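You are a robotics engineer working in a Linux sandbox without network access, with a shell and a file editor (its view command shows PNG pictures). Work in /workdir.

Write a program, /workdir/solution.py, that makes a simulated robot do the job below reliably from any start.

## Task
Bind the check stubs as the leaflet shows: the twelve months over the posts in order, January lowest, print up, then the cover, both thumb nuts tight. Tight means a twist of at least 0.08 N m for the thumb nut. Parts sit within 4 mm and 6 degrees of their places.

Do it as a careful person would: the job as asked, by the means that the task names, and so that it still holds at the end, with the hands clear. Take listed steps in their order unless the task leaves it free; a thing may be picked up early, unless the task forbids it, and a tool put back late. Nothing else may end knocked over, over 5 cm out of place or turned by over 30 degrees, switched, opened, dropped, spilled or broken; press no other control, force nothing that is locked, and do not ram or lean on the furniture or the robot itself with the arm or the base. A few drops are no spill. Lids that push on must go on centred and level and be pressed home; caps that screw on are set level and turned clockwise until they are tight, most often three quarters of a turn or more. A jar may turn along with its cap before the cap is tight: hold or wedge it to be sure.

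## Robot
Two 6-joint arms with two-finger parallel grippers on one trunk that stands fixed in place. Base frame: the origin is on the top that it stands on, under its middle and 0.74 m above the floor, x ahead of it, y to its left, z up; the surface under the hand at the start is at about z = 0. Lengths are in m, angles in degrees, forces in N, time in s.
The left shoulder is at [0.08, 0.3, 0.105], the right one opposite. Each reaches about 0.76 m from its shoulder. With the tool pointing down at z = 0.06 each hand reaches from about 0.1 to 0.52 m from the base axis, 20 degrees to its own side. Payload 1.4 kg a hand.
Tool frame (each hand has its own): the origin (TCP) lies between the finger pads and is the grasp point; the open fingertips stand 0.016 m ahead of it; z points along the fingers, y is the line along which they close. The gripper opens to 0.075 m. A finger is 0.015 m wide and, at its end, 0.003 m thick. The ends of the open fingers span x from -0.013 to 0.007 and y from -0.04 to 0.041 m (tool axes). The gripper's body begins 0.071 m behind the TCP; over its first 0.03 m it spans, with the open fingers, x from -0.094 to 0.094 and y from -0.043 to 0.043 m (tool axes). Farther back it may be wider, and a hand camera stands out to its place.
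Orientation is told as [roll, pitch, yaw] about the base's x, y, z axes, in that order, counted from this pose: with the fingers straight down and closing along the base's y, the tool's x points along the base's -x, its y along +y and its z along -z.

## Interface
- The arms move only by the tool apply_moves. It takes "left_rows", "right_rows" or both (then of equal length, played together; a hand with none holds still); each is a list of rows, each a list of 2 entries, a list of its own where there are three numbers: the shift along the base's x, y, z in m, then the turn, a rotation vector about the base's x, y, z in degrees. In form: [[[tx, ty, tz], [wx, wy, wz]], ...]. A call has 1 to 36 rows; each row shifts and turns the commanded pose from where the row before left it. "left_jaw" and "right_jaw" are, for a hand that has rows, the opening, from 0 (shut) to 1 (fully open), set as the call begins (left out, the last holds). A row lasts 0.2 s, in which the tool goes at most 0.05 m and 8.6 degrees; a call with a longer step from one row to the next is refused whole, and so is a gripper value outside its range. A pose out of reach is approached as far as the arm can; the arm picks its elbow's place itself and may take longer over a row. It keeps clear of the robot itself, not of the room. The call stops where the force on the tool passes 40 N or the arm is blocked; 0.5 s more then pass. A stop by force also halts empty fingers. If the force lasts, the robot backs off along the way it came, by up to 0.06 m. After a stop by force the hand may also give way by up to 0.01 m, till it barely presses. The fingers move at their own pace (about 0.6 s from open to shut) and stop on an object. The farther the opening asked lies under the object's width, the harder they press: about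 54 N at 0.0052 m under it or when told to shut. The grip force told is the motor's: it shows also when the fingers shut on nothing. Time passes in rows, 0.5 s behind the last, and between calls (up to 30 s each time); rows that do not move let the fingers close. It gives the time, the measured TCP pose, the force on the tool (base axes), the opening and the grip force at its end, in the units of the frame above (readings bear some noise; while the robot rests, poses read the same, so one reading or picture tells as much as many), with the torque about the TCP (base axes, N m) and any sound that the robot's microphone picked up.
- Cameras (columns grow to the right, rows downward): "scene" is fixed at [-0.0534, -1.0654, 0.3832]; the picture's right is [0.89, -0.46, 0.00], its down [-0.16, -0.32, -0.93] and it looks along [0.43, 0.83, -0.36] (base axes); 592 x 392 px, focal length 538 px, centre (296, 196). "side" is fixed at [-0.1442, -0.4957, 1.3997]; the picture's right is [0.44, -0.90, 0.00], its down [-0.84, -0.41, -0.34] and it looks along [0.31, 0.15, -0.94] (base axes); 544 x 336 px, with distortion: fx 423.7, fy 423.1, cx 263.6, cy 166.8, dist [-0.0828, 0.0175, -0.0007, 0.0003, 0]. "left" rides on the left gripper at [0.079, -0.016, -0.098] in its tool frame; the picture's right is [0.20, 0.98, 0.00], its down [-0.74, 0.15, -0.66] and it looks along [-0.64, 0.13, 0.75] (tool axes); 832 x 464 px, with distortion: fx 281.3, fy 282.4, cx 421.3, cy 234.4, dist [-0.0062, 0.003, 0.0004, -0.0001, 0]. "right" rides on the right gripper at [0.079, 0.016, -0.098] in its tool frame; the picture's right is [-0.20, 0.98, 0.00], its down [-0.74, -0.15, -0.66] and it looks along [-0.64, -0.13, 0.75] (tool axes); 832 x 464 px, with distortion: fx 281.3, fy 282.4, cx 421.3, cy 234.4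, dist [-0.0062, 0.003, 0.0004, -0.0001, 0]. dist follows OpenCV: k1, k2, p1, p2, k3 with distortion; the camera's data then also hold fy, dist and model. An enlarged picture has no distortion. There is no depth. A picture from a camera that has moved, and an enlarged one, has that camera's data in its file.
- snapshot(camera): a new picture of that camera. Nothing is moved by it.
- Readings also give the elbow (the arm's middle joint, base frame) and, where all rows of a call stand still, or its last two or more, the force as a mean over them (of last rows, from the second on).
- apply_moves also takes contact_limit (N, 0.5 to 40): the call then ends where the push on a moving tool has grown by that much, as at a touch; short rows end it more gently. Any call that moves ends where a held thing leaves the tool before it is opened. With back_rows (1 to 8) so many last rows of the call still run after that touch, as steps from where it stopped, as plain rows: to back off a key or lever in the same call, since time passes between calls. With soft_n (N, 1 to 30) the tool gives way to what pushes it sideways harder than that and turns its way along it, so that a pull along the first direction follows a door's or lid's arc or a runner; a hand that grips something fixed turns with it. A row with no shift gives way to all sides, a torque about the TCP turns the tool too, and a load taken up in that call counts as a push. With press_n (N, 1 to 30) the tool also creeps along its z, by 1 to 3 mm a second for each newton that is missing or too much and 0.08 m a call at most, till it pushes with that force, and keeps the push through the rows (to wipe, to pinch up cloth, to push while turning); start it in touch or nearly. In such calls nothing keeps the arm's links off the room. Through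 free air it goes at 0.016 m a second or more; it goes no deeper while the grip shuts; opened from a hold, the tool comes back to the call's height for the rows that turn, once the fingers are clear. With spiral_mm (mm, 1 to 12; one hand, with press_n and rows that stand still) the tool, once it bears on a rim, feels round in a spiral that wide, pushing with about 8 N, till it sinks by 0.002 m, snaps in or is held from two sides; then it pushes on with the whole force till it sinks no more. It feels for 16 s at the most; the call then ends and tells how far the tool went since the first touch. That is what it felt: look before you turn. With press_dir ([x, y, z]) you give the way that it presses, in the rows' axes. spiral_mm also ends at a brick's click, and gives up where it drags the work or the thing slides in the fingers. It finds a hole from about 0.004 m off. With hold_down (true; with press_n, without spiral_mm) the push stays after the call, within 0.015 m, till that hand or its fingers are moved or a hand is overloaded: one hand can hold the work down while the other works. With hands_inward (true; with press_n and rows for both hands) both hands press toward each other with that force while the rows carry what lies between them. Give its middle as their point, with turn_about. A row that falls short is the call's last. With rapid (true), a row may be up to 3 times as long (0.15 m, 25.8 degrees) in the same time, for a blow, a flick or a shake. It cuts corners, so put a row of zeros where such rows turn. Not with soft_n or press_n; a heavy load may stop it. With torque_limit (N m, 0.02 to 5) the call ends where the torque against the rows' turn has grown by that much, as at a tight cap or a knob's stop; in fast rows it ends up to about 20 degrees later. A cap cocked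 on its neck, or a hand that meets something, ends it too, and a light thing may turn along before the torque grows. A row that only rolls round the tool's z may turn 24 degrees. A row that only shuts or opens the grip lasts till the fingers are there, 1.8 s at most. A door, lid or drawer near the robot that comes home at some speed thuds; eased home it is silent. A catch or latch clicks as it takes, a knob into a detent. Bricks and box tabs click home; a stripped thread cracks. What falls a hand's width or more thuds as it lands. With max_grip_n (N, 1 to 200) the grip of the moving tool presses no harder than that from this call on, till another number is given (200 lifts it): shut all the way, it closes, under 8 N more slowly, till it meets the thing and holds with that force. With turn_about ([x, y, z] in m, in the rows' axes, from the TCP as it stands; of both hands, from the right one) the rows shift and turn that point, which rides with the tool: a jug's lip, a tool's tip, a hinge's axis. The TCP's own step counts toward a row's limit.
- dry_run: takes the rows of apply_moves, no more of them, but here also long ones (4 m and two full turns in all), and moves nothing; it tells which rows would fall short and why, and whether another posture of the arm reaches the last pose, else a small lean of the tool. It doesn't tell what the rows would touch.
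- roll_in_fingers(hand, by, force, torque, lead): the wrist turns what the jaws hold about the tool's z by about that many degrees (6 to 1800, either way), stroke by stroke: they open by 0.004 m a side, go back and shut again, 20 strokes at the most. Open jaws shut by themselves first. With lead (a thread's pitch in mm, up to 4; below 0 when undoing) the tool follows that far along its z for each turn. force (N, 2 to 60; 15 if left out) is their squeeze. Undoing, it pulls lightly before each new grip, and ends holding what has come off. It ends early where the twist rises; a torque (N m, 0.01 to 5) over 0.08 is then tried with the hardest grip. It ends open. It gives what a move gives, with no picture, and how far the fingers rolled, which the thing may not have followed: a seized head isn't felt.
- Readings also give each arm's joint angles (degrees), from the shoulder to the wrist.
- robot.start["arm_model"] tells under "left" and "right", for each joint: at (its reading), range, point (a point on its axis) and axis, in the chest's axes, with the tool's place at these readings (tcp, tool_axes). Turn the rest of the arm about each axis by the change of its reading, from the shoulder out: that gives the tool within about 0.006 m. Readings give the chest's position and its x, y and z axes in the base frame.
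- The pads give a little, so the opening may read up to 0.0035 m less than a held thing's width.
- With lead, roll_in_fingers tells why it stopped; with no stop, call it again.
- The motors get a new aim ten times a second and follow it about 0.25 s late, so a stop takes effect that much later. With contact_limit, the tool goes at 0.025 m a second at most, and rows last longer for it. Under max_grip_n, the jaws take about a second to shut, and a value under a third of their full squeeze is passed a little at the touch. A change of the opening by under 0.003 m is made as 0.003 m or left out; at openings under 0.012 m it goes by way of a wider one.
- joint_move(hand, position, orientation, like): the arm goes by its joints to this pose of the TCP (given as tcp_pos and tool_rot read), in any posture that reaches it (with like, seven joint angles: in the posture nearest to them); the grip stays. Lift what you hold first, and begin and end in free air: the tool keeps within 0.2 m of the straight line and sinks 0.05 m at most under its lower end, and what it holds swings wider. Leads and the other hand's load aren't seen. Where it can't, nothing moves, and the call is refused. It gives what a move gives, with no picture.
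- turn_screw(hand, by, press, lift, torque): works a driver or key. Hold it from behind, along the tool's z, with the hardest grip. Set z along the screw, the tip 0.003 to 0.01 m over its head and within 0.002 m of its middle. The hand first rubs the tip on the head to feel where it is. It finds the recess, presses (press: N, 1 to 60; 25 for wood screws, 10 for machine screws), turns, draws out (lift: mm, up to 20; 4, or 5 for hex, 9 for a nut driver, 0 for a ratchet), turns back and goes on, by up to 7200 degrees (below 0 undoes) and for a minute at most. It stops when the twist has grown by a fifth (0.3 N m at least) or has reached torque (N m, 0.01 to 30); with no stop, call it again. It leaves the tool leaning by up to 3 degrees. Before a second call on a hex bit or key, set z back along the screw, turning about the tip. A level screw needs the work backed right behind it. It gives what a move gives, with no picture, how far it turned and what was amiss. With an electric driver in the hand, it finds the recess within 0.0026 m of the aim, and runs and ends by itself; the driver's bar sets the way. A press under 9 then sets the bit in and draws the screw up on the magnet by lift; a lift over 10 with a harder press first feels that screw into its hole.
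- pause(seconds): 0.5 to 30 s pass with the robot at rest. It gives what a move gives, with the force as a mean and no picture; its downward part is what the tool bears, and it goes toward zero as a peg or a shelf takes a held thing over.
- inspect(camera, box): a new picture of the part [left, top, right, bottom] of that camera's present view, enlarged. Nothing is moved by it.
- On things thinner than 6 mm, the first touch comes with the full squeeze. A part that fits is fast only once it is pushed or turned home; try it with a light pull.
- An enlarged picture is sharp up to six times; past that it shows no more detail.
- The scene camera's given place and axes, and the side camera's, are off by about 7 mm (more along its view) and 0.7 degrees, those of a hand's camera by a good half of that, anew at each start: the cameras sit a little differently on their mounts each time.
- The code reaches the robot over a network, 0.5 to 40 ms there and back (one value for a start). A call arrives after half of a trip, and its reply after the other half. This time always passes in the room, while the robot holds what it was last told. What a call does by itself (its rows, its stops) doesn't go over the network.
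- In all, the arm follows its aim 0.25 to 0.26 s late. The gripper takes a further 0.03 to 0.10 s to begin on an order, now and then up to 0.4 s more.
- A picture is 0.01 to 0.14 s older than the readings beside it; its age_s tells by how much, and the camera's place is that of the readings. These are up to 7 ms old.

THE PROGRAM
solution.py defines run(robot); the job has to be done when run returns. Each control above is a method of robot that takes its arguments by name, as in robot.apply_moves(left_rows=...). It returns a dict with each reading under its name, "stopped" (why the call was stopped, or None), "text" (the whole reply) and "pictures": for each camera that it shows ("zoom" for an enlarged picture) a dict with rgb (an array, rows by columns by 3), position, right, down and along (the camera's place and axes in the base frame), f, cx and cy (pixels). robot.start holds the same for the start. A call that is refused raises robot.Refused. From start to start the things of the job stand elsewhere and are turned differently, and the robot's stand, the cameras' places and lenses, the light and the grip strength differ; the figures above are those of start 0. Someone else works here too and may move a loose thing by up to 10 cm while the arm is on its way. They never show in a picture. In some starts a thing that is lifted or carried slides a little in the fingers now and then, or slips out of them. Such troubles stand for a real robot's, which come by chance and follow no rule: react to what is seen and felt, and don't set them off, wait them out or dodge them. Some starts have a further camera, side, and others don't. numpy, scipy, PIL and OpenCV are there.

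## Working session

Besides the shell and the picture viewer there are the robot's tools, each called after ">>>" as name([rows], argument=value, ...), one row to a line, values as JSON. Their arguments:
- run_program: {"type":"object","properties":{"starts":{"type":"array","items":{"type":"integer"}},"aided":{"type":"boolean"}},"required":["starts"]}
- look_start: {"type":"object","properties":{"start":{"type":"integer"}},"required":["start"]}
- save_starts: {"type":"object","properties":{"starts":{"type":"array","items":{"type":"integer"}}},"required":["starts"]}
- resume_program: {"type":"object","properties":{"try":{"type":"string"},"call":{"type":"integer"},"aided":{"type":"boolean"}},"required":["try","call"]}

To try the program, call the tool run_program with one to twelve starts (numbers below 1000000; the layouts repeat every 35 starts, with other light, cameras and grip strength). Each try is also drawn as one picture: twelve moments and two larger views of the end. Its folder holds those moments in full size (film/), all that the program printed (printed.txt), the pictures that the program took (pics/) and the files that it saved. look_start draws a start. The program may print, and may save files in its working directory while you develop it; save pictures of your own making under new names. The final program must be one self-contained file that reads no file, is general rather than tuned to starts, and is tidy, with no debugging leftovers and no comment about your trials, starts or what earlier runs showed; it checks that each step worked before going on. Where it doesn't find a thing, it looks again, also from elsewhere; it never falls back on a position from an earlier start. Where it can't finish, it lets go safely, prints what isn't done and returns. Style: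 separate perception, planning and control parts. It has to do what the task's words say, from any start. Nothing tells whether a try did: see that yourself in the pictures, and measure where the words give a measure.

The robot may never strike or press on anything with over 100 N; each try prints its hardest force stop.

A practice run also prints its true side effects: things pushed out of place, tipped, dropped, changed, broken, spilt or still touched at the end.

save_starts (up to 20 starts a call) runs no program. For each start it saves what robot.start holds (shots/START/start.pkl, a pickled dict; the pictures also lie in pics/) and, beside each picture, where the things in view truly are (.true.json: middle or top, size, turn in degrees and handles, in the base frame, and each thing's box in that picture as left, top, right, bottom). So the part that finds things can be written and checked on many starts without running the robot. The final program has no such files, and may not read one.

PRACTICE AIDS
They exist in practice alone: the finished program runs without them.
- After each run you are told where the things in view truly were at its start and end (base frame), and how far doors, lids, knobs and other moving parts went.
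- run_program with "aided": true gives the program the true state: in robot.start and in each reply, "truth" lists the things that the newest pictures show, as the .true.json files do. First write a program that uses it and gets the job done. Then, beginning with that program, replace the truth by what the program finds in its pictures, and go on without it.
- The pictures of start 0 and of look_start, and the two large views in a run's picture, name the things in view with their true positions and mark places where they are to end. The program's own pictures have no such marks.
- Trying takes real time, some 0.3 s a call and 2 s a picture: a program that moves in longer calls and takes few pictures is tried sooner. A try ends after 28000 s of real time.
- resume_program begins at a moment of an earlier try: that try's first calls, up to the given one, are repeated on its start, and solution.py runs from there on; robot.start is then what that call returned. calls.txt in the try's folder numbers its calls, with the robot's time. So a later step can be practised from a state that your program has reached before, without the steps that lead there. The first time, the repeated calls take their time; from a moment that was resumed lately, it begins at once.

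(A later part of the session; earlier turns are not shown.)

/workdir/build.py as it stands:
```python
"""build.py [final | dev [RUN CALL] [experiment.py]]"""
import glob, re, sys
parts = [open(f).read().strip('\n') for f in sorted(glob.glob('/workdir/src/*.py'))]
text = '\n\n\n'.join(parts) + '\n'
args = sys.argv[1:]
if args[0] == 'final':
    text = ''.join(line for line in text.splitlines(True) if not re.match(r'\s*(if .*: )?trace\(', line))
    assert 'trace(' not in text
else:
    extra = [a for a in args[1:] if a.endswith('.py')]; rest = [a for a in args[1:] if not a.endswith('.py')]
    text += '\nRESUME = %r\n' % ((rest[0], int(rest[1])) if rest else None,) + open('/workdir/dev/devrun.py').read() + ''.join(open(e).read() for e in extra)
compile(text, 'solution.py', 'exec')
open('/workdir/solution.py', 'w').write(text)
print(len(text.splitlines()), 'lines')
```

>>> run_program(starts=[432,433,448,437,420,428,435,444,447,449,451,453])

```text
start 432: the program ran to its end; ended at 1028 s after 739 calls; force stops 0; side effects: none; picture: runs/039_start432/film.png
truly, at the start (base frame, m): stub file middle [0.316, -0.097, 0.081], turned -91.0 degrees; january stub pad middle [0.342, -0.38, 0.011], turned -89.0 degrees; february stub pad middle [0.249, -0.243, 0.011], turned -94.0 degrees; march stub pad middle [0.439, -0.246, 0.011], turned -91.0 degrees; april stub pad middle [0.348, 0.049, 0.011], turned -87.0 degrees; may stub pad middle [0.189, 0.218, 0.01], turned -43.0 degrees; june stub pad middle [0.454, 0.083, 0.011], turned 176.0 degrees; july stub pad middle [0.202, -0.381, 0.011], turned 28.0 degrees; august stub pad middle [0.437, -0.382, 0.011], turned -91.0 degrees; september stub pad middle [0.344, -0.245, 0.011], turned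 -87.0 degrees; october stub pad middle [0.216, 0.072, 0.011], turned 50.0 degrees; november stub pad middle [0.465, 0.202, 0.011], turned -51.0 degrees; december stub pad middle [0.35, 0.185, 0.011], turned -94.0 degrees; stub file cover middle [0.441, -0.099, 0.01], turned -93.0 degrees; thumb nut middle [0.193, -0.214, 0.01], turned 103.0 degrees; thumb nut middle [0.205, -0.101, 0.013], turned -111.0 degrees
truly, at the end (base frame, m): stub file middle [0.316, -0.097, 0.081], turned -91.0 degrees; january stub pad middle [0.316, -0.098, 0.023], turned -91.0 degrees; february stub pad middle [0.316, -0.096, 0.033], turned -91.0 degrees; march stub pad middle [0.316, -0.096, 0.043], turned -91.0 degrees; april stub pad middle [0.316, -0.096, 0.053], turned -91.0 degrees; may stub pad middle [0.317, -0.096, 0.063], turned -91.0 degrees; june stub pad middle [0.316, -0.096, 0.072], turned -91.0 degrees; july stub pad middle [0.316, -0.097, 0.082], turned -91.0 degrees; august stub pad middle [0.316, -0.098, 0.092], turned -91.0 degrees; september stub pad middle [0.316, -0.098, 0.102], turned -91.0 degrees; october stub pad middle [0.317, -0.097, 0.112], turned -91.0 degrees; november stub pad middle [0.316, -0.097, 0.122], turned -92.0 degrees; december stub pad middle [0.316, -0.096, 0.132], turned -91.0 degrees; stub file cover middle [0.316, -0.097, 0.141], turned -91.0 degrees; thumb nut middle [0.331, -0.063, 0.154], turned -136.0 degrees; thumb nut middle [0.33, -0.132, 0.154], turned -16.0 degrees

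start 433: the program ran to its end; ended at 1189 s after 828 calls; force stops 0; side effects: none; picture: runs/039_start433/film.png
truly, at the start (base frame, m): stub file middle [0.32, -0.095, 0.081], turned -90.0 degrees; january stub pad middle [0.35, -0.378, 0.011], turned -88.0 degrees; february stub pad middle [0.234, -0.277, 0.011], turned -10.0 degrees; march stub pad middle [0.445, -0.242, 0.011], turned -90.0 degrees; april stub pad middle [0.35, 0.052, 0.011], turned -86.0 degrees; may stub pad middle [0.115, 0.148, 0.005], turned -83.0 degrees; june stub pad middle [0.445, 0.052, 0.011], turned -88.0 degrees; july stub pad middle [0.215, -0.384, 0.011], turned 95.0 degrees; august stub pad middle [0.445, -0.378, 0.011], turned -90.0 degrees; september stub pad middle [0.35, -0.242, 0.011], turned -86.0 degrees; october stub pad middle [0.242, 0.13, 0.011], turned -113.0 degrees; november stub pad middle [0.445, 0.188, 0.011], turned -88.0 degrees; december stub pad middle [0.35, 0.188, 0.011], turned -93.0 degrees; stub file cover middle [0.445, -0.095, 0.01], turned -92.0 degrees; thumb nut middle [0.211, -0.172, 0.013], turned -175.0 degrees; thumb nut middle [0.247, -0.157, 0.013], turned -102.0 degrees
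truly, at the end (base frame, m): stub file middle [0.321, -0.095, 0.081], turned -90.0 degrees; january stub pad middle [0.32, -0.096, 0.023], turned -90.0 degrees; february stub pad middle [0.321, -0.096, 0.033], turned -90.0 degrees; march stub pad middle [0.32, -0.096, 0.043], turned -90.0 degrees; april stub pad middle [0.32, -0.096, 0.053], turned -90.0 degrees; may stub pad middle [0.321, -0.095, 0.063], turned -90.0 degrees; june stub pad middle [0.321, -0.094, 0.072], turned -90.0 degrees; july stub pad middle [0.321, -0.095, 0.082], turned -90.0 degrees; august stub pad middle [0.321, -0.094, 0.092], turned -90.0 degrees; september stub pad middle [0.321, -0.094, 0.102], turned -90.0 degrees; october stub pad middle [0.321, -0.094, 0.112], turned -90.0 degrees; november stub pad middle [0.321, -0.095, 0.122], turned -91.0 degrees; december stub pad middle [0.321, -0.095, 0.132], turned -90.0 degrees; stub file cover middle [0.321, -0.095, 0.141], turned -90.0 degrees; thumb nut middle [0.335, -0.06, 0.154], turned -75.0 degrees; thumb nut middle [0.334, -0.13, 0.154], turned -16.0 degrees

start 448: the program ran to its end; ended at 1419 s after 955 calls; force stops 0; side effects: none; picture: runs/039_start448/film.png
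truly, at the start (base frame, m): stub file middle [0.32, -0.095, 0.081], turned -90.0 degrees; january stub pad middle [0.35, -0.378, 0.011], turned -88.0 degrees; february stub pad middle [0.255, -0.242, 0.011], turned -93.0 degrees; march stub pad middle [0.445, -0.242, 0.011], turned -90.0 degrees; april stub pad middle [0.35, 0.052, 0.011], turned -86.0 degrees; may stub pad middle [0.108, 0.093, 0.005], turned 98.0 degrees; june stub pad middle [0.479, 0.084, 0.011], turned 11.0 degrees; july stub pad middle [0.255, -0.378, 0.011], turned -93.0 degrees; august stub pad middle [0.445, -0.378, 0.011], turned -90.0 degrees; september stub pad middle [0.35, -0.242, 0.011], turned -86.0 degrees; october stub pad middle [0.255, 0.052, 0.011], turned -92.0 degrees; november stub pad middle [0.445, 0.188, 0.011], turned -88.0 degrees; december stub pad middle [0.35, 0.188, 0.011], turned -93.0 degrees; stub file cover middle [0.445, -0.095, 0.01], turned -92.0 degrees; thumb nut middle [0.192, -0.152, 0.009], turned 88.0 degrees; thumb nut middle [0.168, -0.238, 0.007], turned -88.0 degrees
truly, at the end (base frame, m): stub file middle [0.32, -0.095, 0.081], turned -90.0 degrees; january stub pad middle [0.32, -0.095, 0.023], turned -90.0 degrees; february stub pad middle [0.321, -0.095, 0.033], turned -90.0 degrees; march stub pad middle [0.32, -0.095, 0.043], turned -91.0 degrees; april stub pad middle [0.32, -0.095, 0.053], turned -90.0 degrees; may stub pad middle [0.32, -0.094, 0.063], turned -90.0 degrees; june stub pad middle [0.321, -0.094, 0.072], turned -90.0 degrees; july stub pad middle [0.321, -0.096, 0.082], turned -90.0 degrees; august stub pad middle [0.32, -0.095, 0.092], turned -90.0 degrees; september stub pad middle [0.321, -0.096, 0.102], turned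 -90.0 degrees; october stub pad middle [0.321, -0.096, 0.112], turned -90.0 degrees; november stub pad middle [0.321, -0.095, 0.122], turned -91.0 degrees; december stub pad middle [0.321, -0.095, 0.132], turned -90.0 degrees; stub file cover middle [0.321, -0.095, 0.141], turned -91.0 degrees; thumb nut middle [0.334, -0.13, 0.154], turned 60.0 degrees; thumb nut middle [0.335, -0.06, 0.154], turned 15.0 degrees

start 437: the program ran to its end; ended at 780 s after 561 calls; force stops 0; side effects: none; picture: runs/039_start437/film.png
truly, at the start (base frame, m): stub file middle [0.277, 0.205, 0.081], turned -96.0 degrees; january stub pad middle [0.3, -0.078, 0.011], turned -88.0 degrees; february stub pad middle [0.027, 0.128, 0.005], turned -19.0 degrees; march stub pad middle [0.395, 0.058, 0.011], turned -90.0 degrees; april stub pad middle [0.3, 0.352, 0.011], turned -86.0 degrees; may stub pad middle [0.192, 0.519, 0.011], turned -40.0 degrees; june stub pad middle [0.453, 0.356, 0.01], turned -26.0 degrees; july stub pad middle [0.124, -0.076, 0.009], turned -23.0 degrees; august stub pad middle [0.395, -0.078, 0.011], turned -90.0 degrees; september stub pad middle [0.3, 0.058, 0.011], turned -86.0 degrees; october stub pad middle [0.193, 0.327, 0.011], turned -13.0 degrees; november stub pad middle [0.395, 0.488, 0.011], turned -88.0 degrees; december stub pad middle [0.3, 0.488, 0.011], turned -93.0 degrees; stub file cover middle [0.395, 0.205, 0.01], turned -92.0 degrees; thumb nut middle [0.144, 0.262, 0.007], turned -39.0 degrees; thumb nut middle [0.186, 0.207, 0.013], turned 155.0 degrees
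truly, at the end (base frame, m): stub file middle [0.277, 0.205, 0.081], turned -96.0 degrees; january stub pad middle [0.277, 0.206, 0.023], turned -96.0 degrees; february stub pad middle [0.278, 0.204, 0.033], turned -96.0 degrees; march stub pad middle [0.277, 0.204, 0.043], turned -96.0 degrees; april stub pad middle [0.277, 0.206, 0.053], turned -96.0 degrees; may stub pad middle [0.278, 0.206, 0.063], turned -96.0 degrees; june stub pad middle [0.277, 0.206, 0.072], turned -96.0 degrees; july stub pad middle [0.278, 0.206, 0.082], turned -96.0 degrees; august stub pad middle [0.277, 0.205, 0.092], turned -96.0 degrees; september stub pad middle [0.277, 0.205, 0.102], turned -96.0 degrees; october stub pad middle [0.277, 0.205, 0.112], turned -96.0 degrees; november stub pad middle [0.277, 0.205, 0.122], turned -96.0 degrees; december stub pad middle [0.277, 0.205, 0.132], turned -96.0 degrees; stub file cover middle [0.278, 0.205, 0.141], turned -96.0 degrees; thumb nut middle [0.144, 0.262, 0.007], turned -39.0 degrees; thumb nut middle [0.186, 0.207, 0.013], turned 155.0 degrees
Giving up: no grip found for FIRST NUT. Not done: first nut, second nut.

start 420: the program ran to its end; ended at 1086 s after 774 calls; force stops 0; side effects: none; picture: runs/039_start420/film.png
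truly, at the start (base frame, m): stub file middle [0.27, -0.295, 0.081], turned -90.0 degrees; january stub pad middle [0.281, -0.579, 0.011], turned 81.0 degrees; february stub pad middle [0.169, -0.427, 0.011], turned 168.0 degrees; march stub pad middle [0.395, -0.442, 0.011], turned -90.0 degrees; april stub pad middle [0.321, -0.149, 0.011], turned -175.0 degrees; may stub pad middle [0.205, -0.012, 0.011], turned -92.0 degrees; june stub pad middle [0.45, -0.094, 0.01], turned 106.0 degrees; july stub pad middle [0.148, -0.552, 0.01], turned 65.0 degrees; august stub pad middle [0.395, -0.578, 0.011], turned -90.0 degrees; september stub pad middle [0.3, -0.442, 0.011], turned -86.0 degrees; october stub pad middle [0.148, -0.143, 0.01], turned 124.0 degrees; november stub pad middle [0.421, 0.021, 0.011], turned 170.0 degrees; december stub pad middle [0.3, -0.012, 0.011], turned -93.0 degrees; stub file cover middle [0.369, -0.295, 0.01], turned 89.0 degrees; thumb nut middle [0.202, -0.341, 0.013], turned -61.0 degrees; thumb nut middle [0.061, -0.468, 0.007], turned 63.0 degrees
truly, at the end (base frame, m): stub file middle [0.27, -0.295, 0.081], turned -90.0 degrees; january stub pad middle [0.269, -0.296, 0.023], turned -90.0 degrees; february stub pad middle [0.269, -0.296, 0.033], turned -90.0 degrees; march stub pad middle [0.269, -0.296, 0.043], turned -90.0 degrees; april stub pad middle [0.271, -0.296, 0.053], turned -91.0 degrees; may stub pad middle [0.271, -0.296, 0.063], turned -91.0 degrees; june stub pad middle [0.271, -0.294, 0.072], turned -90.0 degrees; july stub pad middle [0.27, -0.296, 0.082], turned -91.0 degrees; august stub pad middle [0.27, -0.295, 0.092], turned -90.0 degrees; september stub pad middle [0.27, -0.296, 0.102], turned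 -90.0 degrees; october stub pad middle [0.27, -0.296, 0.112], turned -90.0 degrees; november stub pad middle [0.27, -0.296, 0.122], turned -90.0 degrees; december stub pad middle [0.27, -0.294, 0.132], turned -90.0 degrees; stub file cover middle [0.27, -0.295, 0.141], turned -91.0 degrees; thumb nut middle [0.284, -0.33, 0.154], turned 45.0 degrees; thumb nut middle [0.284, -0.26, 0.154], turned 150.0 degrees

start 428: the program ran to its end; ended at 1162 s after 833 calls; force stops 0; side effects: none; picture: runs/039_start428/film.png
truly, at the start (base frame, m): stub file middle [0.32, -0.045, 0.081], turned -90.0 degrees; january stub pad middle [0.35, -0.328, 0.011], turned -88.0 degrees; february stub pad middle [0.197, -0.224, 0.01], turned -166.0 degrees; march stub pad middle [0.445, -0.192, 0.011], turned -90.0 degrees; april stub pad middle [0.321, 0.097, 0.011], turned -20.0 degrees; may stub pad middle [0.199, 0.235, 0.01], turned -1.0 degrees; june stub pad middle [0.445, 0.102, 0.011], turned -88.0 degrees; july stub pad middle [0.19, -0.341, 0.009], turned -79.0 degrees; august stub pad middle [0.445, -0.328, 0.011], turned -90.0 degrees; september stub pad middle [0.35, -0.192, 0.011], turned -86.0 degrees; october stub pad middle [0.186, 0.132, 0.009], turned 180.0 degrees; november stub pad middle [0.465, 0.219, 0.011], turned -149.0 degrees; december stub pad middle [0.35, 0.238, 0.011], turned -93.0 degrees; stub file cover middle [0.449, -0.009, 0.01], turned 2.0 degrees; thumb nut middle [0.251, -0.086, 0.013], turned 161.0 degrees; thumb nut middle [0.135, -0.142, 0.007], turned 88.0 degrees
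truly, at the end (base frame, m): stub file middle [0.321, -0.045, 0.081], turned -91.0 degrees; january stub pad middle [0.321, -0.045, 0.023], turned -90.0 degrees; february stub pad middle [0.322, -0.045, 0.033], turned -90.0 degrees; march stub pad middle [0.322, -0.046, 0.043], turned -90.0 degrees; april stub pad middle [0.322, -0.046, 0.053], turned -90.0 degrees; may stub pad middle [0.321, -0.046, 0.063], turned -91.0 degrees; june stub pad middle [0.322, -0.046, 0.072], turned -91.0 degrees; july stub pad middle [0.322, -0.045, 0.082], turned -91.0 degrees; august stub pad middle [0.322, -0.046, 0.092], turned -91.0 degrees; september stub pad middle [0.321, -0.045, 0.102], turned -90.0 degrees; october stub pad middle [0.321, -0.045, 0.112], turned -90.0 degrees; november stub pad middle [0.321, -0.044, 0.122], turned -91.0 degrees; december stub pad middle [0.321, -0.045, 0.132], turned -91.0 degrees; stub file cover middle [0.321, -0.045, 0.141], turned -91.0 degrees; thumb nut middle [0.335, -0.08, 0.154], turned -91.0 degrees; thumb nut middle [0.335, -0.01, 0.154], turned -166.0 degrees

start 435: the program ran to its end; ended at 1184 s after 841 calls; force stops 0; side effects: none; picture: runs/039_start435/film.png
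truly, at the start (base frame, m): stub file middle [0.283, 0.18, 0.081], turned 176.0 degrees; january stub pad middle [0.3, -0.078, 0.011], turned -88.0 degrees; february stub pad middle [0.183, 0.065, 0.011], turned -134.0 degrees; march stub pad middle [0.395, 0.058, 0.011], turned -90.0 degrees; april stub pad middle [0.3, 0.352, 0.011], turned -86.0 degrees; may stub pad middle [0.045, 0.444, 0.005], turned -159.0 degrees; june stub pad middle [0.441, 0.343, 0.011], turned -50.0 degrees; july stub pad middle [0.177, -0.057, 0.011], turned -165.0 degrees; august stub pad middle [0.395, -0.078, 0.011], turned -90.0 degrees; september stub pad middle [0.3, 0.058, 0.011], turned -86.0 degrees; october stub pad middle [0.206, 0.424, 0.011], turned -101.0 degrees; november stub pad middle [0.395, 0.488, 0.011], turned -88.0 degrees; december stub pad middle [0.287, 0.514, 0.011], turned 91.0 degrees; stub file cover middle [0.395, 0.205, 0.01], turned -92.0 degrees; thumb nut middle [0.22, 0.289, 0.013], turned -165.0 degrees; thumb nut middle [0.091, 0.062, 0.007], turned -178.0 degrees
truly, at the end (base frame, m): stub file middle [0.283, 0.18, 0.081], turned 176.0 degrees; january stub pad middle [0.284, 0.18, 0.023], turned 176.0 degrees; february stub pad middle [0.284, 0.18, 0.033], turned 176.0 degrees; march stub pad middle [0.284, 0.18, 0.043], turned 176.0 degrees; april stub pad middle [0.283, 0.18, 0.053], turned 176.0 degrees; may stub pad middle [0.284, 0.179, 0.063], turned 176.0 degrees; june stub pad middle [0.283, 0.18, 0.072], turned 176.0 degrees; july stub pad middle [0.283, 0.18, 0.082], turned 176.0 degrees; august stub pad middle [0.283, 0.179, 0.092], turned 176.0 degrees; september stub pad middle [0.282, 0.18, 0.102], turned 176.0 degrees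; october stub pad middle [0.283, 0.179, 0.112], turned 176.0 degrees; november stub pad middle [0.284, 0.18, 0.122], turned 176.0 degrees; december stub pad middle [0.283, 0.18, 0.132], turned 177.0 degrees; stub file cover middle [0.284, 0.18, 0.141], turned 177.0 degrees; thumb nut middle [0.317, 0.163, 0.154], turned -78.0 degrees; thumb nut middle [0.248, 0.168, 0.154], turned -124.0 degrees

start 444: the program ran to its end; ended at 1145 s after 823 calls; force stops 0; side effects: none; picture: runs/039_start444/film.png
truly, at the start (base frame, m): stub file middle [0.32, -0.245, 0.081], turned -90.0 degrees; january stub pad middle [0.35, -0.528, 0.011], turned -88.0 degrees; february stub pad middle [0.163, -0.417, 0.009], turned 159.0 degrees; march stub pad middle [0.445, -0.392, 0.011], turned -90.0 degrees; april stub pad middle [0.35, -0.098, 0.011], turned -86.0 degrees; may stub pad middle [0.103, 0.049, 0.005], turned 72.0 degrees; june stub pad middle [0.445, -0.098, 0.011], turned -88.0 degrees; july stub pad middle [0.234, -0.548, 0.011], turned -15.0 degrees; august stub pad middle [0.445, -0.528, 0.011], turned -90.0 degrees; september stub pad middle [0.35, -0.392, 0.011], turned -86.0 degrees; october stub pad middle [0.219, -0.086, 0.011], turned 31.0 degrees; november stub pad middle [0.47, 0.02, 0.011], turned 149.0 degrees; december stub pad middle [0.35, 0.038, 0.011], turned -93.0 degrees; stub file cover middle [0.438, -0.216, 0.01], turned 30.0 degrees; thumb nut middle [0.217, -0.322, 0.013], turned 47.0 degrees; thumb nut middle [0.282, -0.345, 0.013], turned 61.0 degrees
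truly, at the end (base frame, m): stub file middle [0.32, -0.246, 0.081], turned -90.0 degrees; january stub pad middle [0.321, -0.245, 0.023], turned -90.0 degrees; february stub pad middle [0.319, -0.245, 0.033], turned -90.0 degrees; march stub pad middle [0.319, -0.245, 0.043], turned -90.0 degrees; april stub pad middle [0.321, -0.246, 0.053], turned -90.0 degrees; may stub pad middle [0.32, -0.245, 0.063], turned -90.0 degrees; june stub pad middle [0.32, -0.245, 0.072], turned -90.0 degrees; july stub pad middle [0.321, -0.246, 0.082], turned -90.0 degrees; august stub pad middle [0.32, -0.245, 0.092], turned -91.0 degrees; september stub pad middle [0.319, -0.245, 0.102], turned -90.0 degrees; october stub pad middle [0.319, -0.246, 0.112], turned -90.0 degrees; november stub pad middle [0.32, -0.245, 0.122], turned -91.0 degrees; december stub pad middle [0.319, -0.245, 0.132], turned -90.0 degrees; stub file cover middle [0.319, -0.245, 0.141], turned -90.0 degrees; thumb nut middle [0.334, -0.281, 0.154], turned 150.0 degrees; thumb nut middle [0.334, -0.211, 0.154], turned 59.0 degrees

start 447: the program ran to its end; ended at 1173 s after 851 calls; force stops 0; side effects: none; picture: runs/039_start447/film.png
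truly, at the start (base frame, m): stub file middle [0.332, -0.033, 0.081], turned -86.0 degrees; january stub pad middle [0.35, -0.328, 0.011], turned -88.0 degrees; february stub pad middle [0.239, -0.212, 0.011], turned -162.0 degrees; march stub pad middle [0.445, -0.192, 0.011], turned -90.0 degrees; april stub pad middle [0.35, 0.102, 0.011], turned -86.0 degrees; may stub pad middle [0.239, 0.233, 0.011], turned -3.0 degrees; june stub pad middle [0.445, 0.102, 0.011], turned -88.0 degrees; july stub pad middle [0.213, -0.337, 0.011], turned -161.0 degrees; august stub pad middle [0.462, -0.321, 0.011], turned -110.0 degrees; september stub pad middle [0.35, -0.192, 0.011], turned -86.0 degrees; october stub pad middle [0.227, 0.111, 0.011], turned -52.0 degrees; november stub pad middle [0.432, 0.268, 0.011], turned 101.0 degrees; december stub pad middle [0.35, 0.238, 0.011], turned -93.0 degrees; stub file cover middle [0.445, -0.045, 0.01], turned -92.0 degrees; thumb nut middle [0.108, -0.14, 0.007], turned 73.0 degrees; thumb nut middle [0.218, -0.071, 0.013], turned -166.0 degrees
truly, at the end (base frame, m): stub file middle [0.332, -0.033, 0.081], turned -86.0 degrees; january stub pad middle [0.332, -0.034, 0.023], turned -86.0 degrees; february stub pad middle [0.331, -0.033, 0.033], turned -86.0 degrees; march stub pad middle [0.333, -0.033, 0.043], turned -86.0 degrees; april stub pad middle [0.333, -0.033, 0.053], turned -86.0 degrees; may stub pad middle [0.332, -0.033, 0.063], turned -86.0 degrees; june stub pad middle [0.332, -0.033, 0.072], turned -86.0 degrees; july stub pad middle [0.333, -0.033, 0.082], turned -86.0 degrees; august stub pad middle [0.332, -0.033, 0.092], turned -86.0 degrees; september stub pad middle [0.332, -0.033, 0.102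], turned -86.0 degrees; october stub pad middle [0.332, -0.034, 0.112], turned -86.0 degrees; november stub pad middle [0.333, -0.033, 0.122], turned -86.0 degrees; december stub pad middle [0.331, -0.033, 0.132], turned -86.0 degrees; stub file cover middle [0.332, -0.033, 0.141], turned -85.0 degrees; thumb nut middle [0.344, 0.002, 0.154], turned 19.0 degrees; thumb nut middle [0.348, -0.067, 0.154], turned -84.0 degrees

start 449: the program ran to its end; ended at 1196 s after 870 calls; force stops 0; side effects: none; picture: runs/039_start449/film.png
truly, at the start (base frame, m): stub file middle [0.32, -0.045, 0.081], turned -90.0 degrees; january stub pad middle [0.35, -0.328, 0.011], turned -88.0 degrees; february stub pad middle [0.116, -0.151, 0.005], turned -118.0 degrees; march stub pad middle [0.445, -0.192, 0.011], turned -90.0 degrees; april stub pad middle [0.35, 0.102, 0.011], turned -86.0 degrees; may stub pad middle [0.075, 0.152, 0.005], turned 19.0 degrees; june stub pad middle [0.496, 0.063, 0.011], turned 15.0 degrees; july stub pad middle [0.183, -0.336, 0.009], turned -160.0 degrees; august stub pad middle [0.445, -0.328, 0.011], turned -90.0 degrees; september stub pad middle [0.35, -0.192, 0.011], turned -86.0 degrees; october stub pad middle [0.255, 0.102, 0.011], turned -92.0 degrees; november stub pad middle [0.472, 0.225, 0.011], turned 164.0 degrees; december stub pad middle [0.348, 0.267, 0.011], turned 71.0 degrees; stub file cover middle [0.445, -0.045, 0.01], turned -92.0 degrees; thumb nut middle [0.246, -0.052, 0.013], turned 73.0 degrees; thumb nut middle [0.197, -0.022, 0.01], turned 75.0 degrees
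truly, at the end (base frame, m): stub file middle [0.321, -0.045, 0.081], turned -90.0 degrees; january stub pad middle [0.32, -0.046, 0.023], turned -90.0 degrees; february stub pad middle [0.32, -0.045, 0.033], turned -91.0 degrees; march stub pad middle [0.321, -0.045, 0.043], turned -90.0 degrees; april stub pad middle [0.32, -0.045, 0.053], turned -90.0 degrees; may stub pad middle [0.321, -0.045, 0.063], turned -90.0 degrees; june stub pad middle [0.32, -0.045, 0.072], turned -90.0 degrees; july stub pad middle [0.32, -0.046, 0.082], turned -90.0 degrees; august stub pad middle [0.321, -0.046, 0.092], turned -90.0 degrees; september stub pad middle [0.321, -0.045, 0.102], turned -90.0 degrees; october stub pad middle [0.321, -0.045, 0.112], turned -90.0 degrees; november stub pad middle [0.321, -0.045, 0.122], turned -90.0 degrees; december stub pad middle [0.321, -0.044, 0.132], turned -90.0 degrees; stub file cover middle [0.321, -0.044, 0.141], turned -90.0 degrees; thumb nut middle [0.335, -0.01, 0.154], turned -179.0 degrees; thumb nut middle [0.334, -0.08, 0.154], turned 14.0 degrees

start 451: the program ran to its end; ended at 1043 s after 722 calls; force stops 0; side effects: none; picture: runs/039_start451/film.png
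truly, at the start (base frame, m): stub file middle [0.32, 0.155, 0.081], turned -90.0 degrees; january stub pad middle [0.35, -0.128, 0.011], turned -88.0 degrees; february stub pad middle [0.255, 0.008, 0.011], turned -93.0 degrees; march stub pad middle [0.445, 0.008, 0.011], turned -90.0 degrees; april stub pad middle [0.35, 0.302, 0.011], turned -86.0 degrees; may stub pad middle [0.244, 0.463, 0.011], turned 38.0 degrees; june stub pad middle [0.493, 0.315, 0.011], turned 34.0 degrees; july stub pad middle [0.173, -0.08, 0.008], turned -101.0 degrees; august stub pad middle [0.445, -0.128, 0.011], turned -90.0 degrees; september stub pad middle [0.35, 0.008, 0.011], turned -86.0 degrees; october stub pad middle [0.19, 0.334, 0.01], turned -17.0 degrees; november stub pad middle [0.459, 0.436, 0.011], turned 130.0 degrees; december stub pad middle [0.35, 0.438, 0.011], turned -93.0 degrees; stub file cover middle [0.462, 0.141, 0.01], turned -80.0 degrees; thumb nut middle [0.111, 0.028, 0.007], turned -110.0 degrees; thumb nut middle [0.215, 0.225, 0.013], turned -176.0 degrees
truly, at the end (base frame, m): stub file middle [0.32, 0.155, 0.081], turned -90.0 degrees; january stub pad middle [0.321, 0.154, 0.023], turned -90.0 degrees; february stub pad middle [0.32, 0.154, 0.033], turned -90.0 degrees; march stub pad middle [0.32, 0.154, 0.043], turned -90.0 degrees; april stub pad middle [0.321, 0.154, 0.053], turned -90.0 degrees; may stub pad middle [0.32, 0.154, 0.063], turned -90.0 degrees; june stub pad middle [0.32, 0.154, 0.072], turned -91.0 degrees; july stub pad middle [0.32, 0.155, 0.082], turned -91.0 degrees; august stub pad middle [0.319, 0.154, 0.092], turned -90.0 degrees; september stub pad middle [0.319, 0.155, 0.102], turned -90.0 degrees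; october stub pad middle [0.32, 0.155, 0.112], turned -90.0 degrees; november stub pad middle [0.319, 0.155, 0.122], turned -90.0 degrees; december stub pad middle [0.32, 0.155, 0.132], turned -90.0 degrees; stub file cover middle [0.32, 0.154, 0.141], turned -90.0 degrees; thumb nut middle [0.334, 0.19, 0.154], turned -46.0 degrees; thumb nut middle [0.334, 0.12, 0.154], turned -75.0 degrees

start 453: the program ran to its end; ended at 1083 s after 781 calls; force stops 0; side effects: none; picture: runs/039_start453/film.png
truly, at the start (base frame, m): stub file middle [0.32, -0.145, 0.081], turned -90.0 degrees; january stub pad middle [0.35, -0.428, 0.011], turned -88.0 degrees; february stub pad middle [0.206, -0.308, 0.011], turned -166.0 degrees; march stub pad middle [0.445, -0.292, 0.011], turned -90.0 degrees; april stub pad middle [0.322, 0.016, 0.011], turned -93.0 degrees; may stub pad middle [0.255, 0.138, 0.011], turned -92.0 degrees; june stub pad middle [0.481, -0.002, 0.011], turned 99.0 degrees; july stub pad middle [0.206, -0.446, 0.011], turned -106.0 degrees; august stub pad middle [0.445, -0.428, 0.011], turned -90.0 degrees; september stub pad middle [0.35, -0.292, 0.011], turned -86.0 degrees; october stub pad middle [0.109, 0.081, 0.005], turned 178.0 degrees; november stub pad middle [0.455, 0.154, 0.011], turned 21.0 degrees; december stub pad middle [0.35, 0.138, 0.011], turned -93.0 degrees; stub file cover middle [0.445, -0.145, 0.01], turned -92.0 degrees; thumb nut middle [0.233, -0.161, 0.013], turned 122.0 degrees; thumb nut middle [0.195, -0.051, 0.007], turned 82.0 degrees
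truly, at the end (base frame, m): stub file middle [0.32, -0.145, 0.081], turned -91.0 degrees; january stub pad middle [0.319, -0.144, 0.023], turned -90.0 degrees; february stub pad middle [0.321, -0.145, 0.033], turned -91.0 degrees; march stub pad middle [0.32, -0.145, 0.043], turned -91.0 degrees; april stub pad middle [0.32, -0.144, 0.053], turned -90.0 degrees; may stub pad middle [0.32, -0.144, 0.063], turned -90.0 degrees; june stub pad middle [0.32, -0.144, 0.072], turned -90.0 degrees; july stub pad middle [0.319, -0.144, 0.082], turned -90.0 degrees; august stub pad middle [0.32, -0.145, 0.092], turned -91.0 degrees; september stub pad middle [0.32, -0.145, 0.102], turned -91.0 degrees; october stub pad middle [0.319, -0.145, 0.112], turned -91.0 degrees; november stub pad middle [0.319, -0.145, 0.122], turned -91.0 degrees; december stub pad middle [0.319, -0.144, 0.132], turned -91.0 degrees; stub file cover middle [0.319, -0.144, 0.141], turned -90.0 degrees; thumb nut middle [0.334, -0.18, 0.154], turned 74.0 degrees; thumb nut middle [0.334, -0.11, 0.154], turned 74.0 degrees
```

View /workdir/runs/039_start437/film.png

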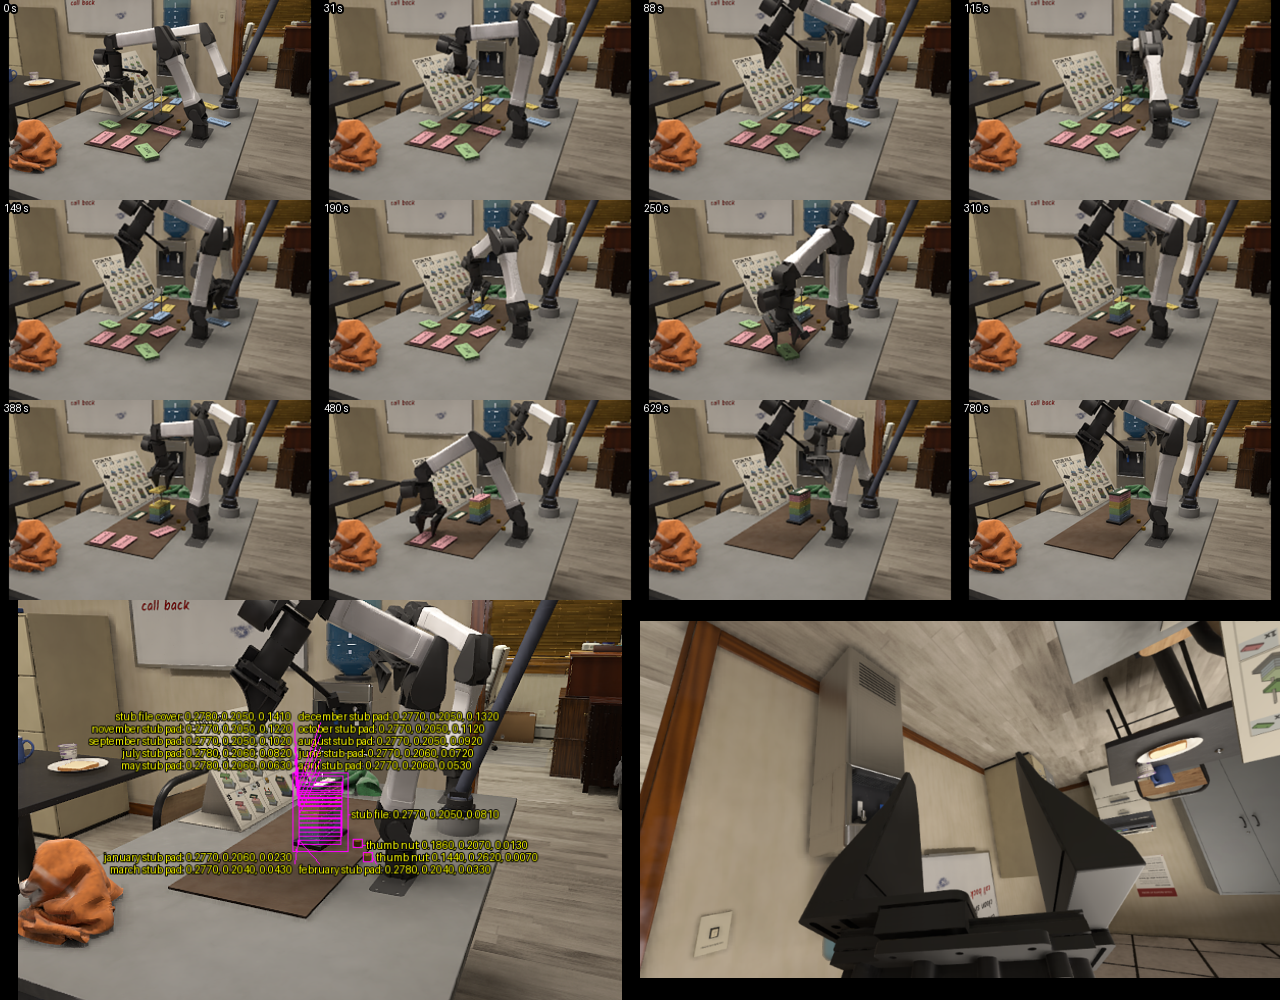

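```bash
cd /workdir && cat src/50_space.py src/52_obstacles.py
```

```text
# ================================================================ planning

# Spheres (x, y, z, radius) that cover the hand, in the tool's frame; a finger's y counts from its gripping face.
FINGER_SPHERES = np.array([(x, out, z, radius) for z, out, radius, row in (
    (14.8, 1.4, 1.5, (-4.5, 0, 4.3)), (10, 1.9, 2.0, (-9, -3, 3.8)), (4, 2.4, 2.6, (-14, -6, 3.2)),
    (-4, 3.2, 3.5, (-20, -10, 2.5)), (-14, 4.4, 4.8, (-28, -13, 1.5)), (-26, 7, 8, (-38, -20, -2)),
    (-42, 11, 13, (-52, -28, -6)), (-60, 14, 16, (-80, -48, -10))) for x in row]) * MM
BODY_SPHERES = np.array([(x, y, -77, 23) for x in (-14, -36, -58, -80) for y in (-28, -9, 9, 28)]
                        + [(-44, 0, z, 40) for z in (-110, -140, -170)]) * MM
CAMERA_SPHERES = np.array([(86, 17, -106, 25), (55, 12, -112, 16), (27, 7, -119, 16), (0, 3, -124, 16)]) * MM
LEAF_SPHERES = np.array([(x, y, -5, 8) for x in np.linspace(-48, 48, 9) for y in np.linspace(-21, 21, 4)]) * MM
NUT_SPHERES = np.array([(0, 0, -6.5, 10.5)]) * MM
# Spheres along the links: how far along the chain from the shoulder, and the radius.
LINK_SPHERES = np.array([(along, 40 * MM) for along in np.arange(0.4, 1.9, 0.2)]
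                        + [(along, 45 * MM) for along in (2.0, 2.5, 3.0)] + [(along, 38 * MM) for along in (3.5, 4.0)])
UPPER_ARM_RADIUS = 45 * MM


def spheres_of(name):
    return NUT_SPHERES if name in NUTS else LEAF_SPHERES


def carry_spheres(frame, spheres):
    return np.column_stack([carry(frame, spheres[:, :3]), spheres[:, 3]])


def centres_at(frames, spheres):
    return spheres[:, :3] @ np.swapaxes(frames[:, :3, :3], 1, 2) + frames[:, None, :3, 3]


def hand_spheres(hand, opening):
    finger = FINGER_SPHERES + [0, opening / 2, 0, 0]
    return np.vstack([finger, finger * [1, -1, 1, 1], BODY_SPHERES,
                      CAMERA_SPHERES * [1, 1 if hand == "right" else -1, 1, 1]])


def segment_distance(points, start, end):
    run = end - start
    share = np.clip(((points - start) * run).sum(-1) / (run * run).sum(-1), 0, 1)
    return np.linalg.norm(points - start - share[..., None] * run, axis=-1)


@dataclass
class Box:
    """An obstacle: a box in a frame, grown by a rounding."""
    frame: np.ndarray
    low: tuple
    high: tuple
    rounding: float = 0.0

    def distance(self, points):
        local = carry(inverse(self.frame), points)
        beyond = np.maximum(self.low - local, local - self.high)
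        return np.linalg.norm(np.maximum(beyond, 0), axis=-1) + np.minimum(beyond.max(-1), 0) - self.rounding

    def bounds(self):
        corners = carry(self.frame, box_corners(self.low, self.high))
        return corners.min(0) - self.rounding, corners.max(0) + self.rounding


def clearance(boxes, centres, radii, enough=50 * MM):
    """For each set of spheres, the least gap to the boxes, counted up to `enough`."""
    gaps = np.full(len(centres), enough)
    lows, highs = centres.min(0) - radii[:, None] - enough, centres.max(0) + radii[:, None] + enough
    for box in boxes:
        near = ((lows < box.bounds[1]) & (highs > box.bounds[0])).all(-1)
        if near.any():
            gaps = np.minimum(gaps, (box.distance(centres[:, near]) - radii[near]).min(-1))
    return gaps


class Router:
    """Finds ways for one arm, with what it carries, between obstacles."""
    JOINT_MARGIN = 2 * DEG
    TRAVEL_GAP, NARROW_GAP, LEEWAY = 22 * MM, 8 * MM, 14 * MM
    WEIGHTS = np.array([1.0, 1.0, 0.8, 0.5, 0.45, 0.35])

    def __init__(self, model, boxes, keep_out, hand, load):
        self.model, self.boxes, self.keep_out = model, boxes, keep_out
        self.hand, self.carried = hand, np.vstack([hand, load])

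    def room(self, postures):
        """For each posture, the least gap to the obstacles."""
        chain, tool = self.model.skeleton(postures)
        links = np.maximum(0, 1 - np.abs(LINK_SPHERES[:, :1] - np.arange(5))) @ chain
        centres = np.concatenate([links, centres_at(tool, self.carried)], 1)
        return clearance(self.boxes, centres, np.r_[LINK_SPHERES[:, 1], self.carried[:, 3]], 1.2 * self.TRAVEL_GAP)

    def own_room(self, postures):
        """For each posture, the gap to where the robot, going by its readings, may refuse to put its hand."""
        chain, tool = self.model.linkage.skeleton(postures)
        centres = centres_at(tool, self.carried)
        upper_arm = segment_distance(centres, chain[:, :1], chain[:, 1:2]) - self.carried[:, 3] - UPPER_ARM_RADIUS
        body = clearance(self.keep_out, centres[:, :len(self.hand)], self.hand[:, 3], self.TRAVEL_GAP)
        return np.minimum(upper_arm.min(1), body)

    def least_own_room(self, postures):
        """For each posture, how little of that gap is worth a try; near a refused one, more than it had."""
        least = np.full(len(postures), -self.LEEWAY)
        for refused in self.model.refused:
            away = self.length(postures - refused)
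            least = np.maximum(least, self.own_room(refused[None]) + 2 * MM - away * 0.3 * MM / DEG)
        return least

    def gaps(self, postures):
        """For each posture, the gap to the obstacles and twice that to the robot itself."""
        return np.column_stack([self.room(postures), 2 * self.own_room(postures)])

    def strain(self, tools, gap=0.7 * MM):
        """For each tool pose: 0 if at ease, more near a joint's end or the body, endless out of reach or in touch."""
        postures = self.model.joints(tools)
        margins = self.model.linkage.margin(postures)
        strain = np.where(margins > self.JOINT_MARGIN, np.maximum(0, 2 - margins / (4 * DEG)), np.inf)
        reached = np.isfinite(strain)
        if reached.any():
            own = self.own_room(postures[reached])
            possible = (self.room(postures[reached]) > gap) & (own > self.least_own_room(postures[reached]))
            closeness = np.maximum(0, 10 * MM - own) / (6 * MM) + np.maximum(0, -own) / (3 * MM)
            strain[reached] += np.where(possible, closeness, np.inf)
        return strain

    def length(self, step):
        return np.linalg.norm(step * self.WEIGHTS, axis=-1)

    def route(self, start, goal):
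        """Postures that lead from start to goal, or None. The gaps may narrow towards the ends to theirs."""
        ends = np.array([start, goal])
        end_gaps = self.gaps(ends)
        end_gaps = np.clip(self.NARROW_GAP, end_gaps.min(1, keepdims=True), end_gaps) - 2 * MM

        def free(a, b):
            postures = np.linspace(a, b, 2 + int(self.length(b - a) / (1.2 * DEG)))
            away = self.length(postures[:, None] - ends)[..., None]
            needed = np.minimum((end_gaps + np.maximum(away - 2 * DEG, 0) * 1.0 * MM / DEG).min(1), self.TRAVEL_GAP)
            return all((self.gaps(postures[part]) >= needed[part]).all() for part in (np.s_[::6], np.s_[:]))

        if free(start, goal):
            return [goal]
        random = np.random.default_rng(1)
        path = self.search(start, goal, free, random)
        return None if path is None else self.shorten(path, free, random)[1:]

    def search(self, start, goal, free, random):
        """Grows a tree from either end until the two meet."""
        low, high = self.model.linkage.limits.T + [[self.JOINT_MARGIN + 1 * DEG], [-self.JOINT_MARGIN - 1 * DEG]]
        trees = [[[start]], [[goal]]]
        for attempt in range(600):
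            own, other = trees[attempt % 2], trees[1 - attempt % 2]
            spread = min(8 + 0.4 * attempt, 40) * DEG / np.sqrt(self.WEIGHTS)
            aim = np.clip(start + random.random() * (goal - start) + random.normal(size=6) * spread, low, high)
            branch = min(own, key=lambda branch: self.length(branch[-1] - aim))
            aim = branch[-1] + (aim - branch[-1]) * min(1, 25 * DEG / self.length(aim - branch[-1]))
            if self.model.linkage.margin(aim) < self.JOINT_MARGIN or not free(branch[-1], aim):
                continue
            own.append(branch + [aim])
            facing = min(other, key=lambda branch: self.length(branch[-1] - aim))
            if free(aim, facing[-1]):
                path = own[-1] + facing[::-1]
                return path if attempt % 2 == 0 else path[::-1]
        return None

    def shorten(self, path, free, random):
        for _ in range(25):
            if len(path) < 3:
                break
            first, second = np.sort(random.choice(len(path) - 1, 2, replace=False))
            a, b = (path[k] + random.random() * (path[k + 1] - path[k]) for k in (first, second))
            if free(a, b):
                path = path[:first + 1] + [a, b] + path[second + 1:]
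        kept = [path[0]]
        for here, ahead in zip(path[1:], path[2:]):
            if not free(kept[-1], ahead):
                kept.append(here)
        return kept + [path[-1]]
PARKED = (-25, -10, 75, 80, 0, 0)
PART_ROUNDING = 1.5 * MM


def capsule(start, end, radius):
    return Box(pose(start, facing(end - start)), (0, 0, 0), (0, 0, norm(end - start)), radius)


def leaning_board(foot, half_width):
    frame = foot @ pose(turn=rotation(Y * LEAFLET_LEAN))
    return Box(frame, (0, -half_width, 0), (0.2, half_width, LEAFLET_HEIGHT), 5 * MM)


def robot_boxes(models, hand):
    """The mast, the arms' feet, and the other arm where it is parked."""
    boxes = [capsule(Z * 0, Z * 0.06, 57 * MM), capsule(Z * 0.09, np.array([-0.1, 0.0, 0.7]), 40 * MM)]
    for other, model in models.items():
        foot = pose(model.linkage.foot)
        boxes += [Box(foot, (-0.02, -0.02, 0), (0.02, 0.02, 0.105), 22 * MM),
                  Box(foot, (-0.036, -0.102, 0), (0.036, 0.102, 0.01))]
        if other != hand:
            chain, tool = model.skeleton(posture(other, PARKED))
            boxes += [capsule(start, end, 45 * MM) for start, end in zip(chain, chain[1:])]
            boxes += [capsule(chain[0], chain[0] + Z * 0.02, 62 * MM),
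                      Box(tool, (-0.1, -0.06, -0.19), (0.11, 0.06, 0.02))]
    return boxes


def keep_out_boxes(models):
    """The room round the mast and the arms' feet that the robot keeps its hands out of."""
    boxes = [capsule(Z * 0, Z * 0.045, 56 * MM), capsule(Z * 0.09, np.array([-0.2, 0.0, 0.7]), 36 * MM)]
    for foot in (model.linkage.foot for model in models.values()):
        boxes += [capsule(foot - X * 0.004, foot + (-0.004, 0, 0.096), 68 * MM),
                  capsule(foot + (0, -0.077, 0.028), foot + (0, 0.077, 0.028), 47 * MM)]
    return boxes


def ground_boxes(scene):
    table = Box(np.eye(4), (-1, -2, -0.1), (2, 2, 0))
    if scene.mat is None:
        return [table]
    return [table, Box(scene.mat, MAT_SIZE * [-0.5, -0.5, -1], MAT_SIZE * [0.5, 0.5, 0])]


def file_boxes(scene):
    """The posts and the stack; while the file is lost, all the room to which it may have been moved."""
    if FILE not in scene.things:
        return [Box(scene.last_seen[FILE], (-0.17, -0.14, 0), (0.17, 0.14, POST_HEIGHT + NUT_SIZE[2]))]
    file, half = scene.things[FILE], COVER_SIZE * [0.5, 0.5, 0]
    posts = [Box(file, post, post + Z * (POST_HEIGHT - POST_RADIUS), POST_RADIUS + PART_ROUNDING) for post in HOLES]
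    return posts + [Box(file, -half, half + Z * stack_height(scene.stack))]


def thing_boxes(scene, without=()):
    """All that stands on the table; until the file is first found, all the room in which something might."""
    if FILE not in scene.things and FILE not in scene.last_seen:
        return [Box(np.eye(4), (0.22, -2, 0), (2, 2, MAT_TOP + BASE_SIZE[2] + POST_HEIGHT + 15 * MM)),
                Box(np.eye(4), (-1, -2, 0), (2, 2, CLOTH_HEIGHT)), leaning_board(pose((0.44, 0, 0)), 2)]
    boxes = [Box(frame, *bounds_of(name), PART_ROUNDING)
             for name, frame in scene.bodies().items() if name not in without]
    boxes += file_boxes(scene) + [leaning_board(scene.leaflet, LEAFLET_WIDTH / 2 + 10 * MM)]
    for frame, size in scene.cloths:
        for inset, height in ((8 * MM, 0.4 * CLOTH_HEIGHT), (35 * MM, CLOTH_HEIGHT)):
            boxes.append(Box(frame, np.r_[inset - size / 2, 0], np.r_[size / 2 - inset, height]))
    return boxes


def router_for(scene, hand, opening, without=()):
    """A router for an arm, with what it holds; the other arm is taken to be parked."""
    models, load = scene.belief.models, np.zeros((0, 4))
    if scene.held and scene.held.name not in without:
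        load = carry_spheres(models[hand].mount @ scene.held.frame, spheres_of(scene.held.name))
    boxes = robot_boxes(models, hand) + ground_boxes(scene) + thing_boxes(scene, without)
    return Router(models[hand], boxes, keep_out_boxes(models), hand_spheres(hand, opening), load)
```

```bash
cd /workdir && python3 build.py dev && sed -n '/def take(/,/def lay_down/p' src/62_worker.py | head -90; cat src/63_courier.py; cat dev/t52.py | head -30
```

```text
2981 lines
class Courier:
    """Brings parts to the file. For each kind of part there is one that adds `search`, `confirm` and `deliver`."""

    def __init__(self, worker, planner):
        self.worker, self.scene, self.planner = worker, worker.scene, planner

    def carry_out(self, name, move):
        trace("MOVE", name, move.cost, move.grip.hand, move.grip.tool[:3, 2], move.grip.tool[:3, 3] / MM, move.grip.opening, move.spot is not None and move.spot[:3, 3], "SLID" * move.slid)
        self.planner.failed.append((move.grip.hand, self.scene.things[name] @ move.grip.tool))
        self.worker.approach(name, move.grip)
        self.confirm(name, widely=True)
        if move.slid:
            return self.worker.slide(name, move.grip, move.spot)
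        self.worker.pick(name, move.grip, self.confirm)
        self.worker.look()
        if move.spot is None:
            self.deliver(name)
        else:
            self.worker.set_down(move.spot @ move.grip.tool, self.planner.rest(name, move.spot))
        self.planner.failed.pop()

    def put_aside(self, name):
        """Sets the held part down on a free spot."""
        self.worker.look(strict=False)
        spot, drop = self.planner.way_out(self.worker.arm.hand, name, self.worker.tool_for(np.eye(4)))
        if spot is None:
            raise Setback(f"no place found to set {name} down")
        self.worker.set_down(self.worker.tool_for(raised(drop) @ spot), self.planner.rest(name, spot))

    def sight_file(self):
        """Looks for the file or its top leaf, farther off if need be; the file is lost if neither is seen."""
        for times in (8, 0):
            if self.worker.look()[1] & set(self.scene.filed()):
                return
            self.scene.jostle(times)
        self.scene.lose_file()
        raise Setback("the file is not where it was")
exec(open('/workdir/dev/rl.py').read())
def scene_at(run,call):
    st=pickle.load(open('/workdir/runs/%s/start.pkl'%run,'rb')); S=pickle.load(open('/workdir/runs/%s/state_%d.pkl'%(run,call),'rb'))
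    B=Belief({h:ArmModel(st,h) for h in HANDS}); sc=Scene(B); b=S['belief']; B.things.update(b['things']); B.slots,B.covariance,B.postures=b['slots'],b['covariance'],b['postures']
    for h,m in B.models.items(): m.errors,m.mount,m.slack,m.home=b['models'][h]
    vars(sc).update(S['scene']); return sc,st
if __name__=='__main__':
  for call in (29,146,506):
    sc,st=scene_at('024_start207',call); P=NutPlanner(sc)
    for n in NUTS:
        if n not in sc.things: print(call,n,'unknown'); continue
        print(call,n,sc.things[n][:3,3],'ease',P.ease(n),'later',P.at_turn_of(n).ease(n))
        c,o=P.taking('right',n); tools=P.grips(n)[0]; r=router_for(sc,'right',.032,[n])
        for i in np.argsort(c)[:6]:
            t=sc.things[n]@tools[i]; q=r.model.joints(t)[None]
            print('   ',round(c[i],2),t[:3,2],'own %.1f room %.1f'%(r.own_room(q)[0]/MM,r.room(q)[0]/MM),np.round(q[0]/DEG))
        mv=P.plan(n); print('  plan',mv.cost,mv.spot is not None)
```

>>> resume_program(try="039_start437", call=0, aided=true)

```text
refused: call: 1 to 561 in that try
```

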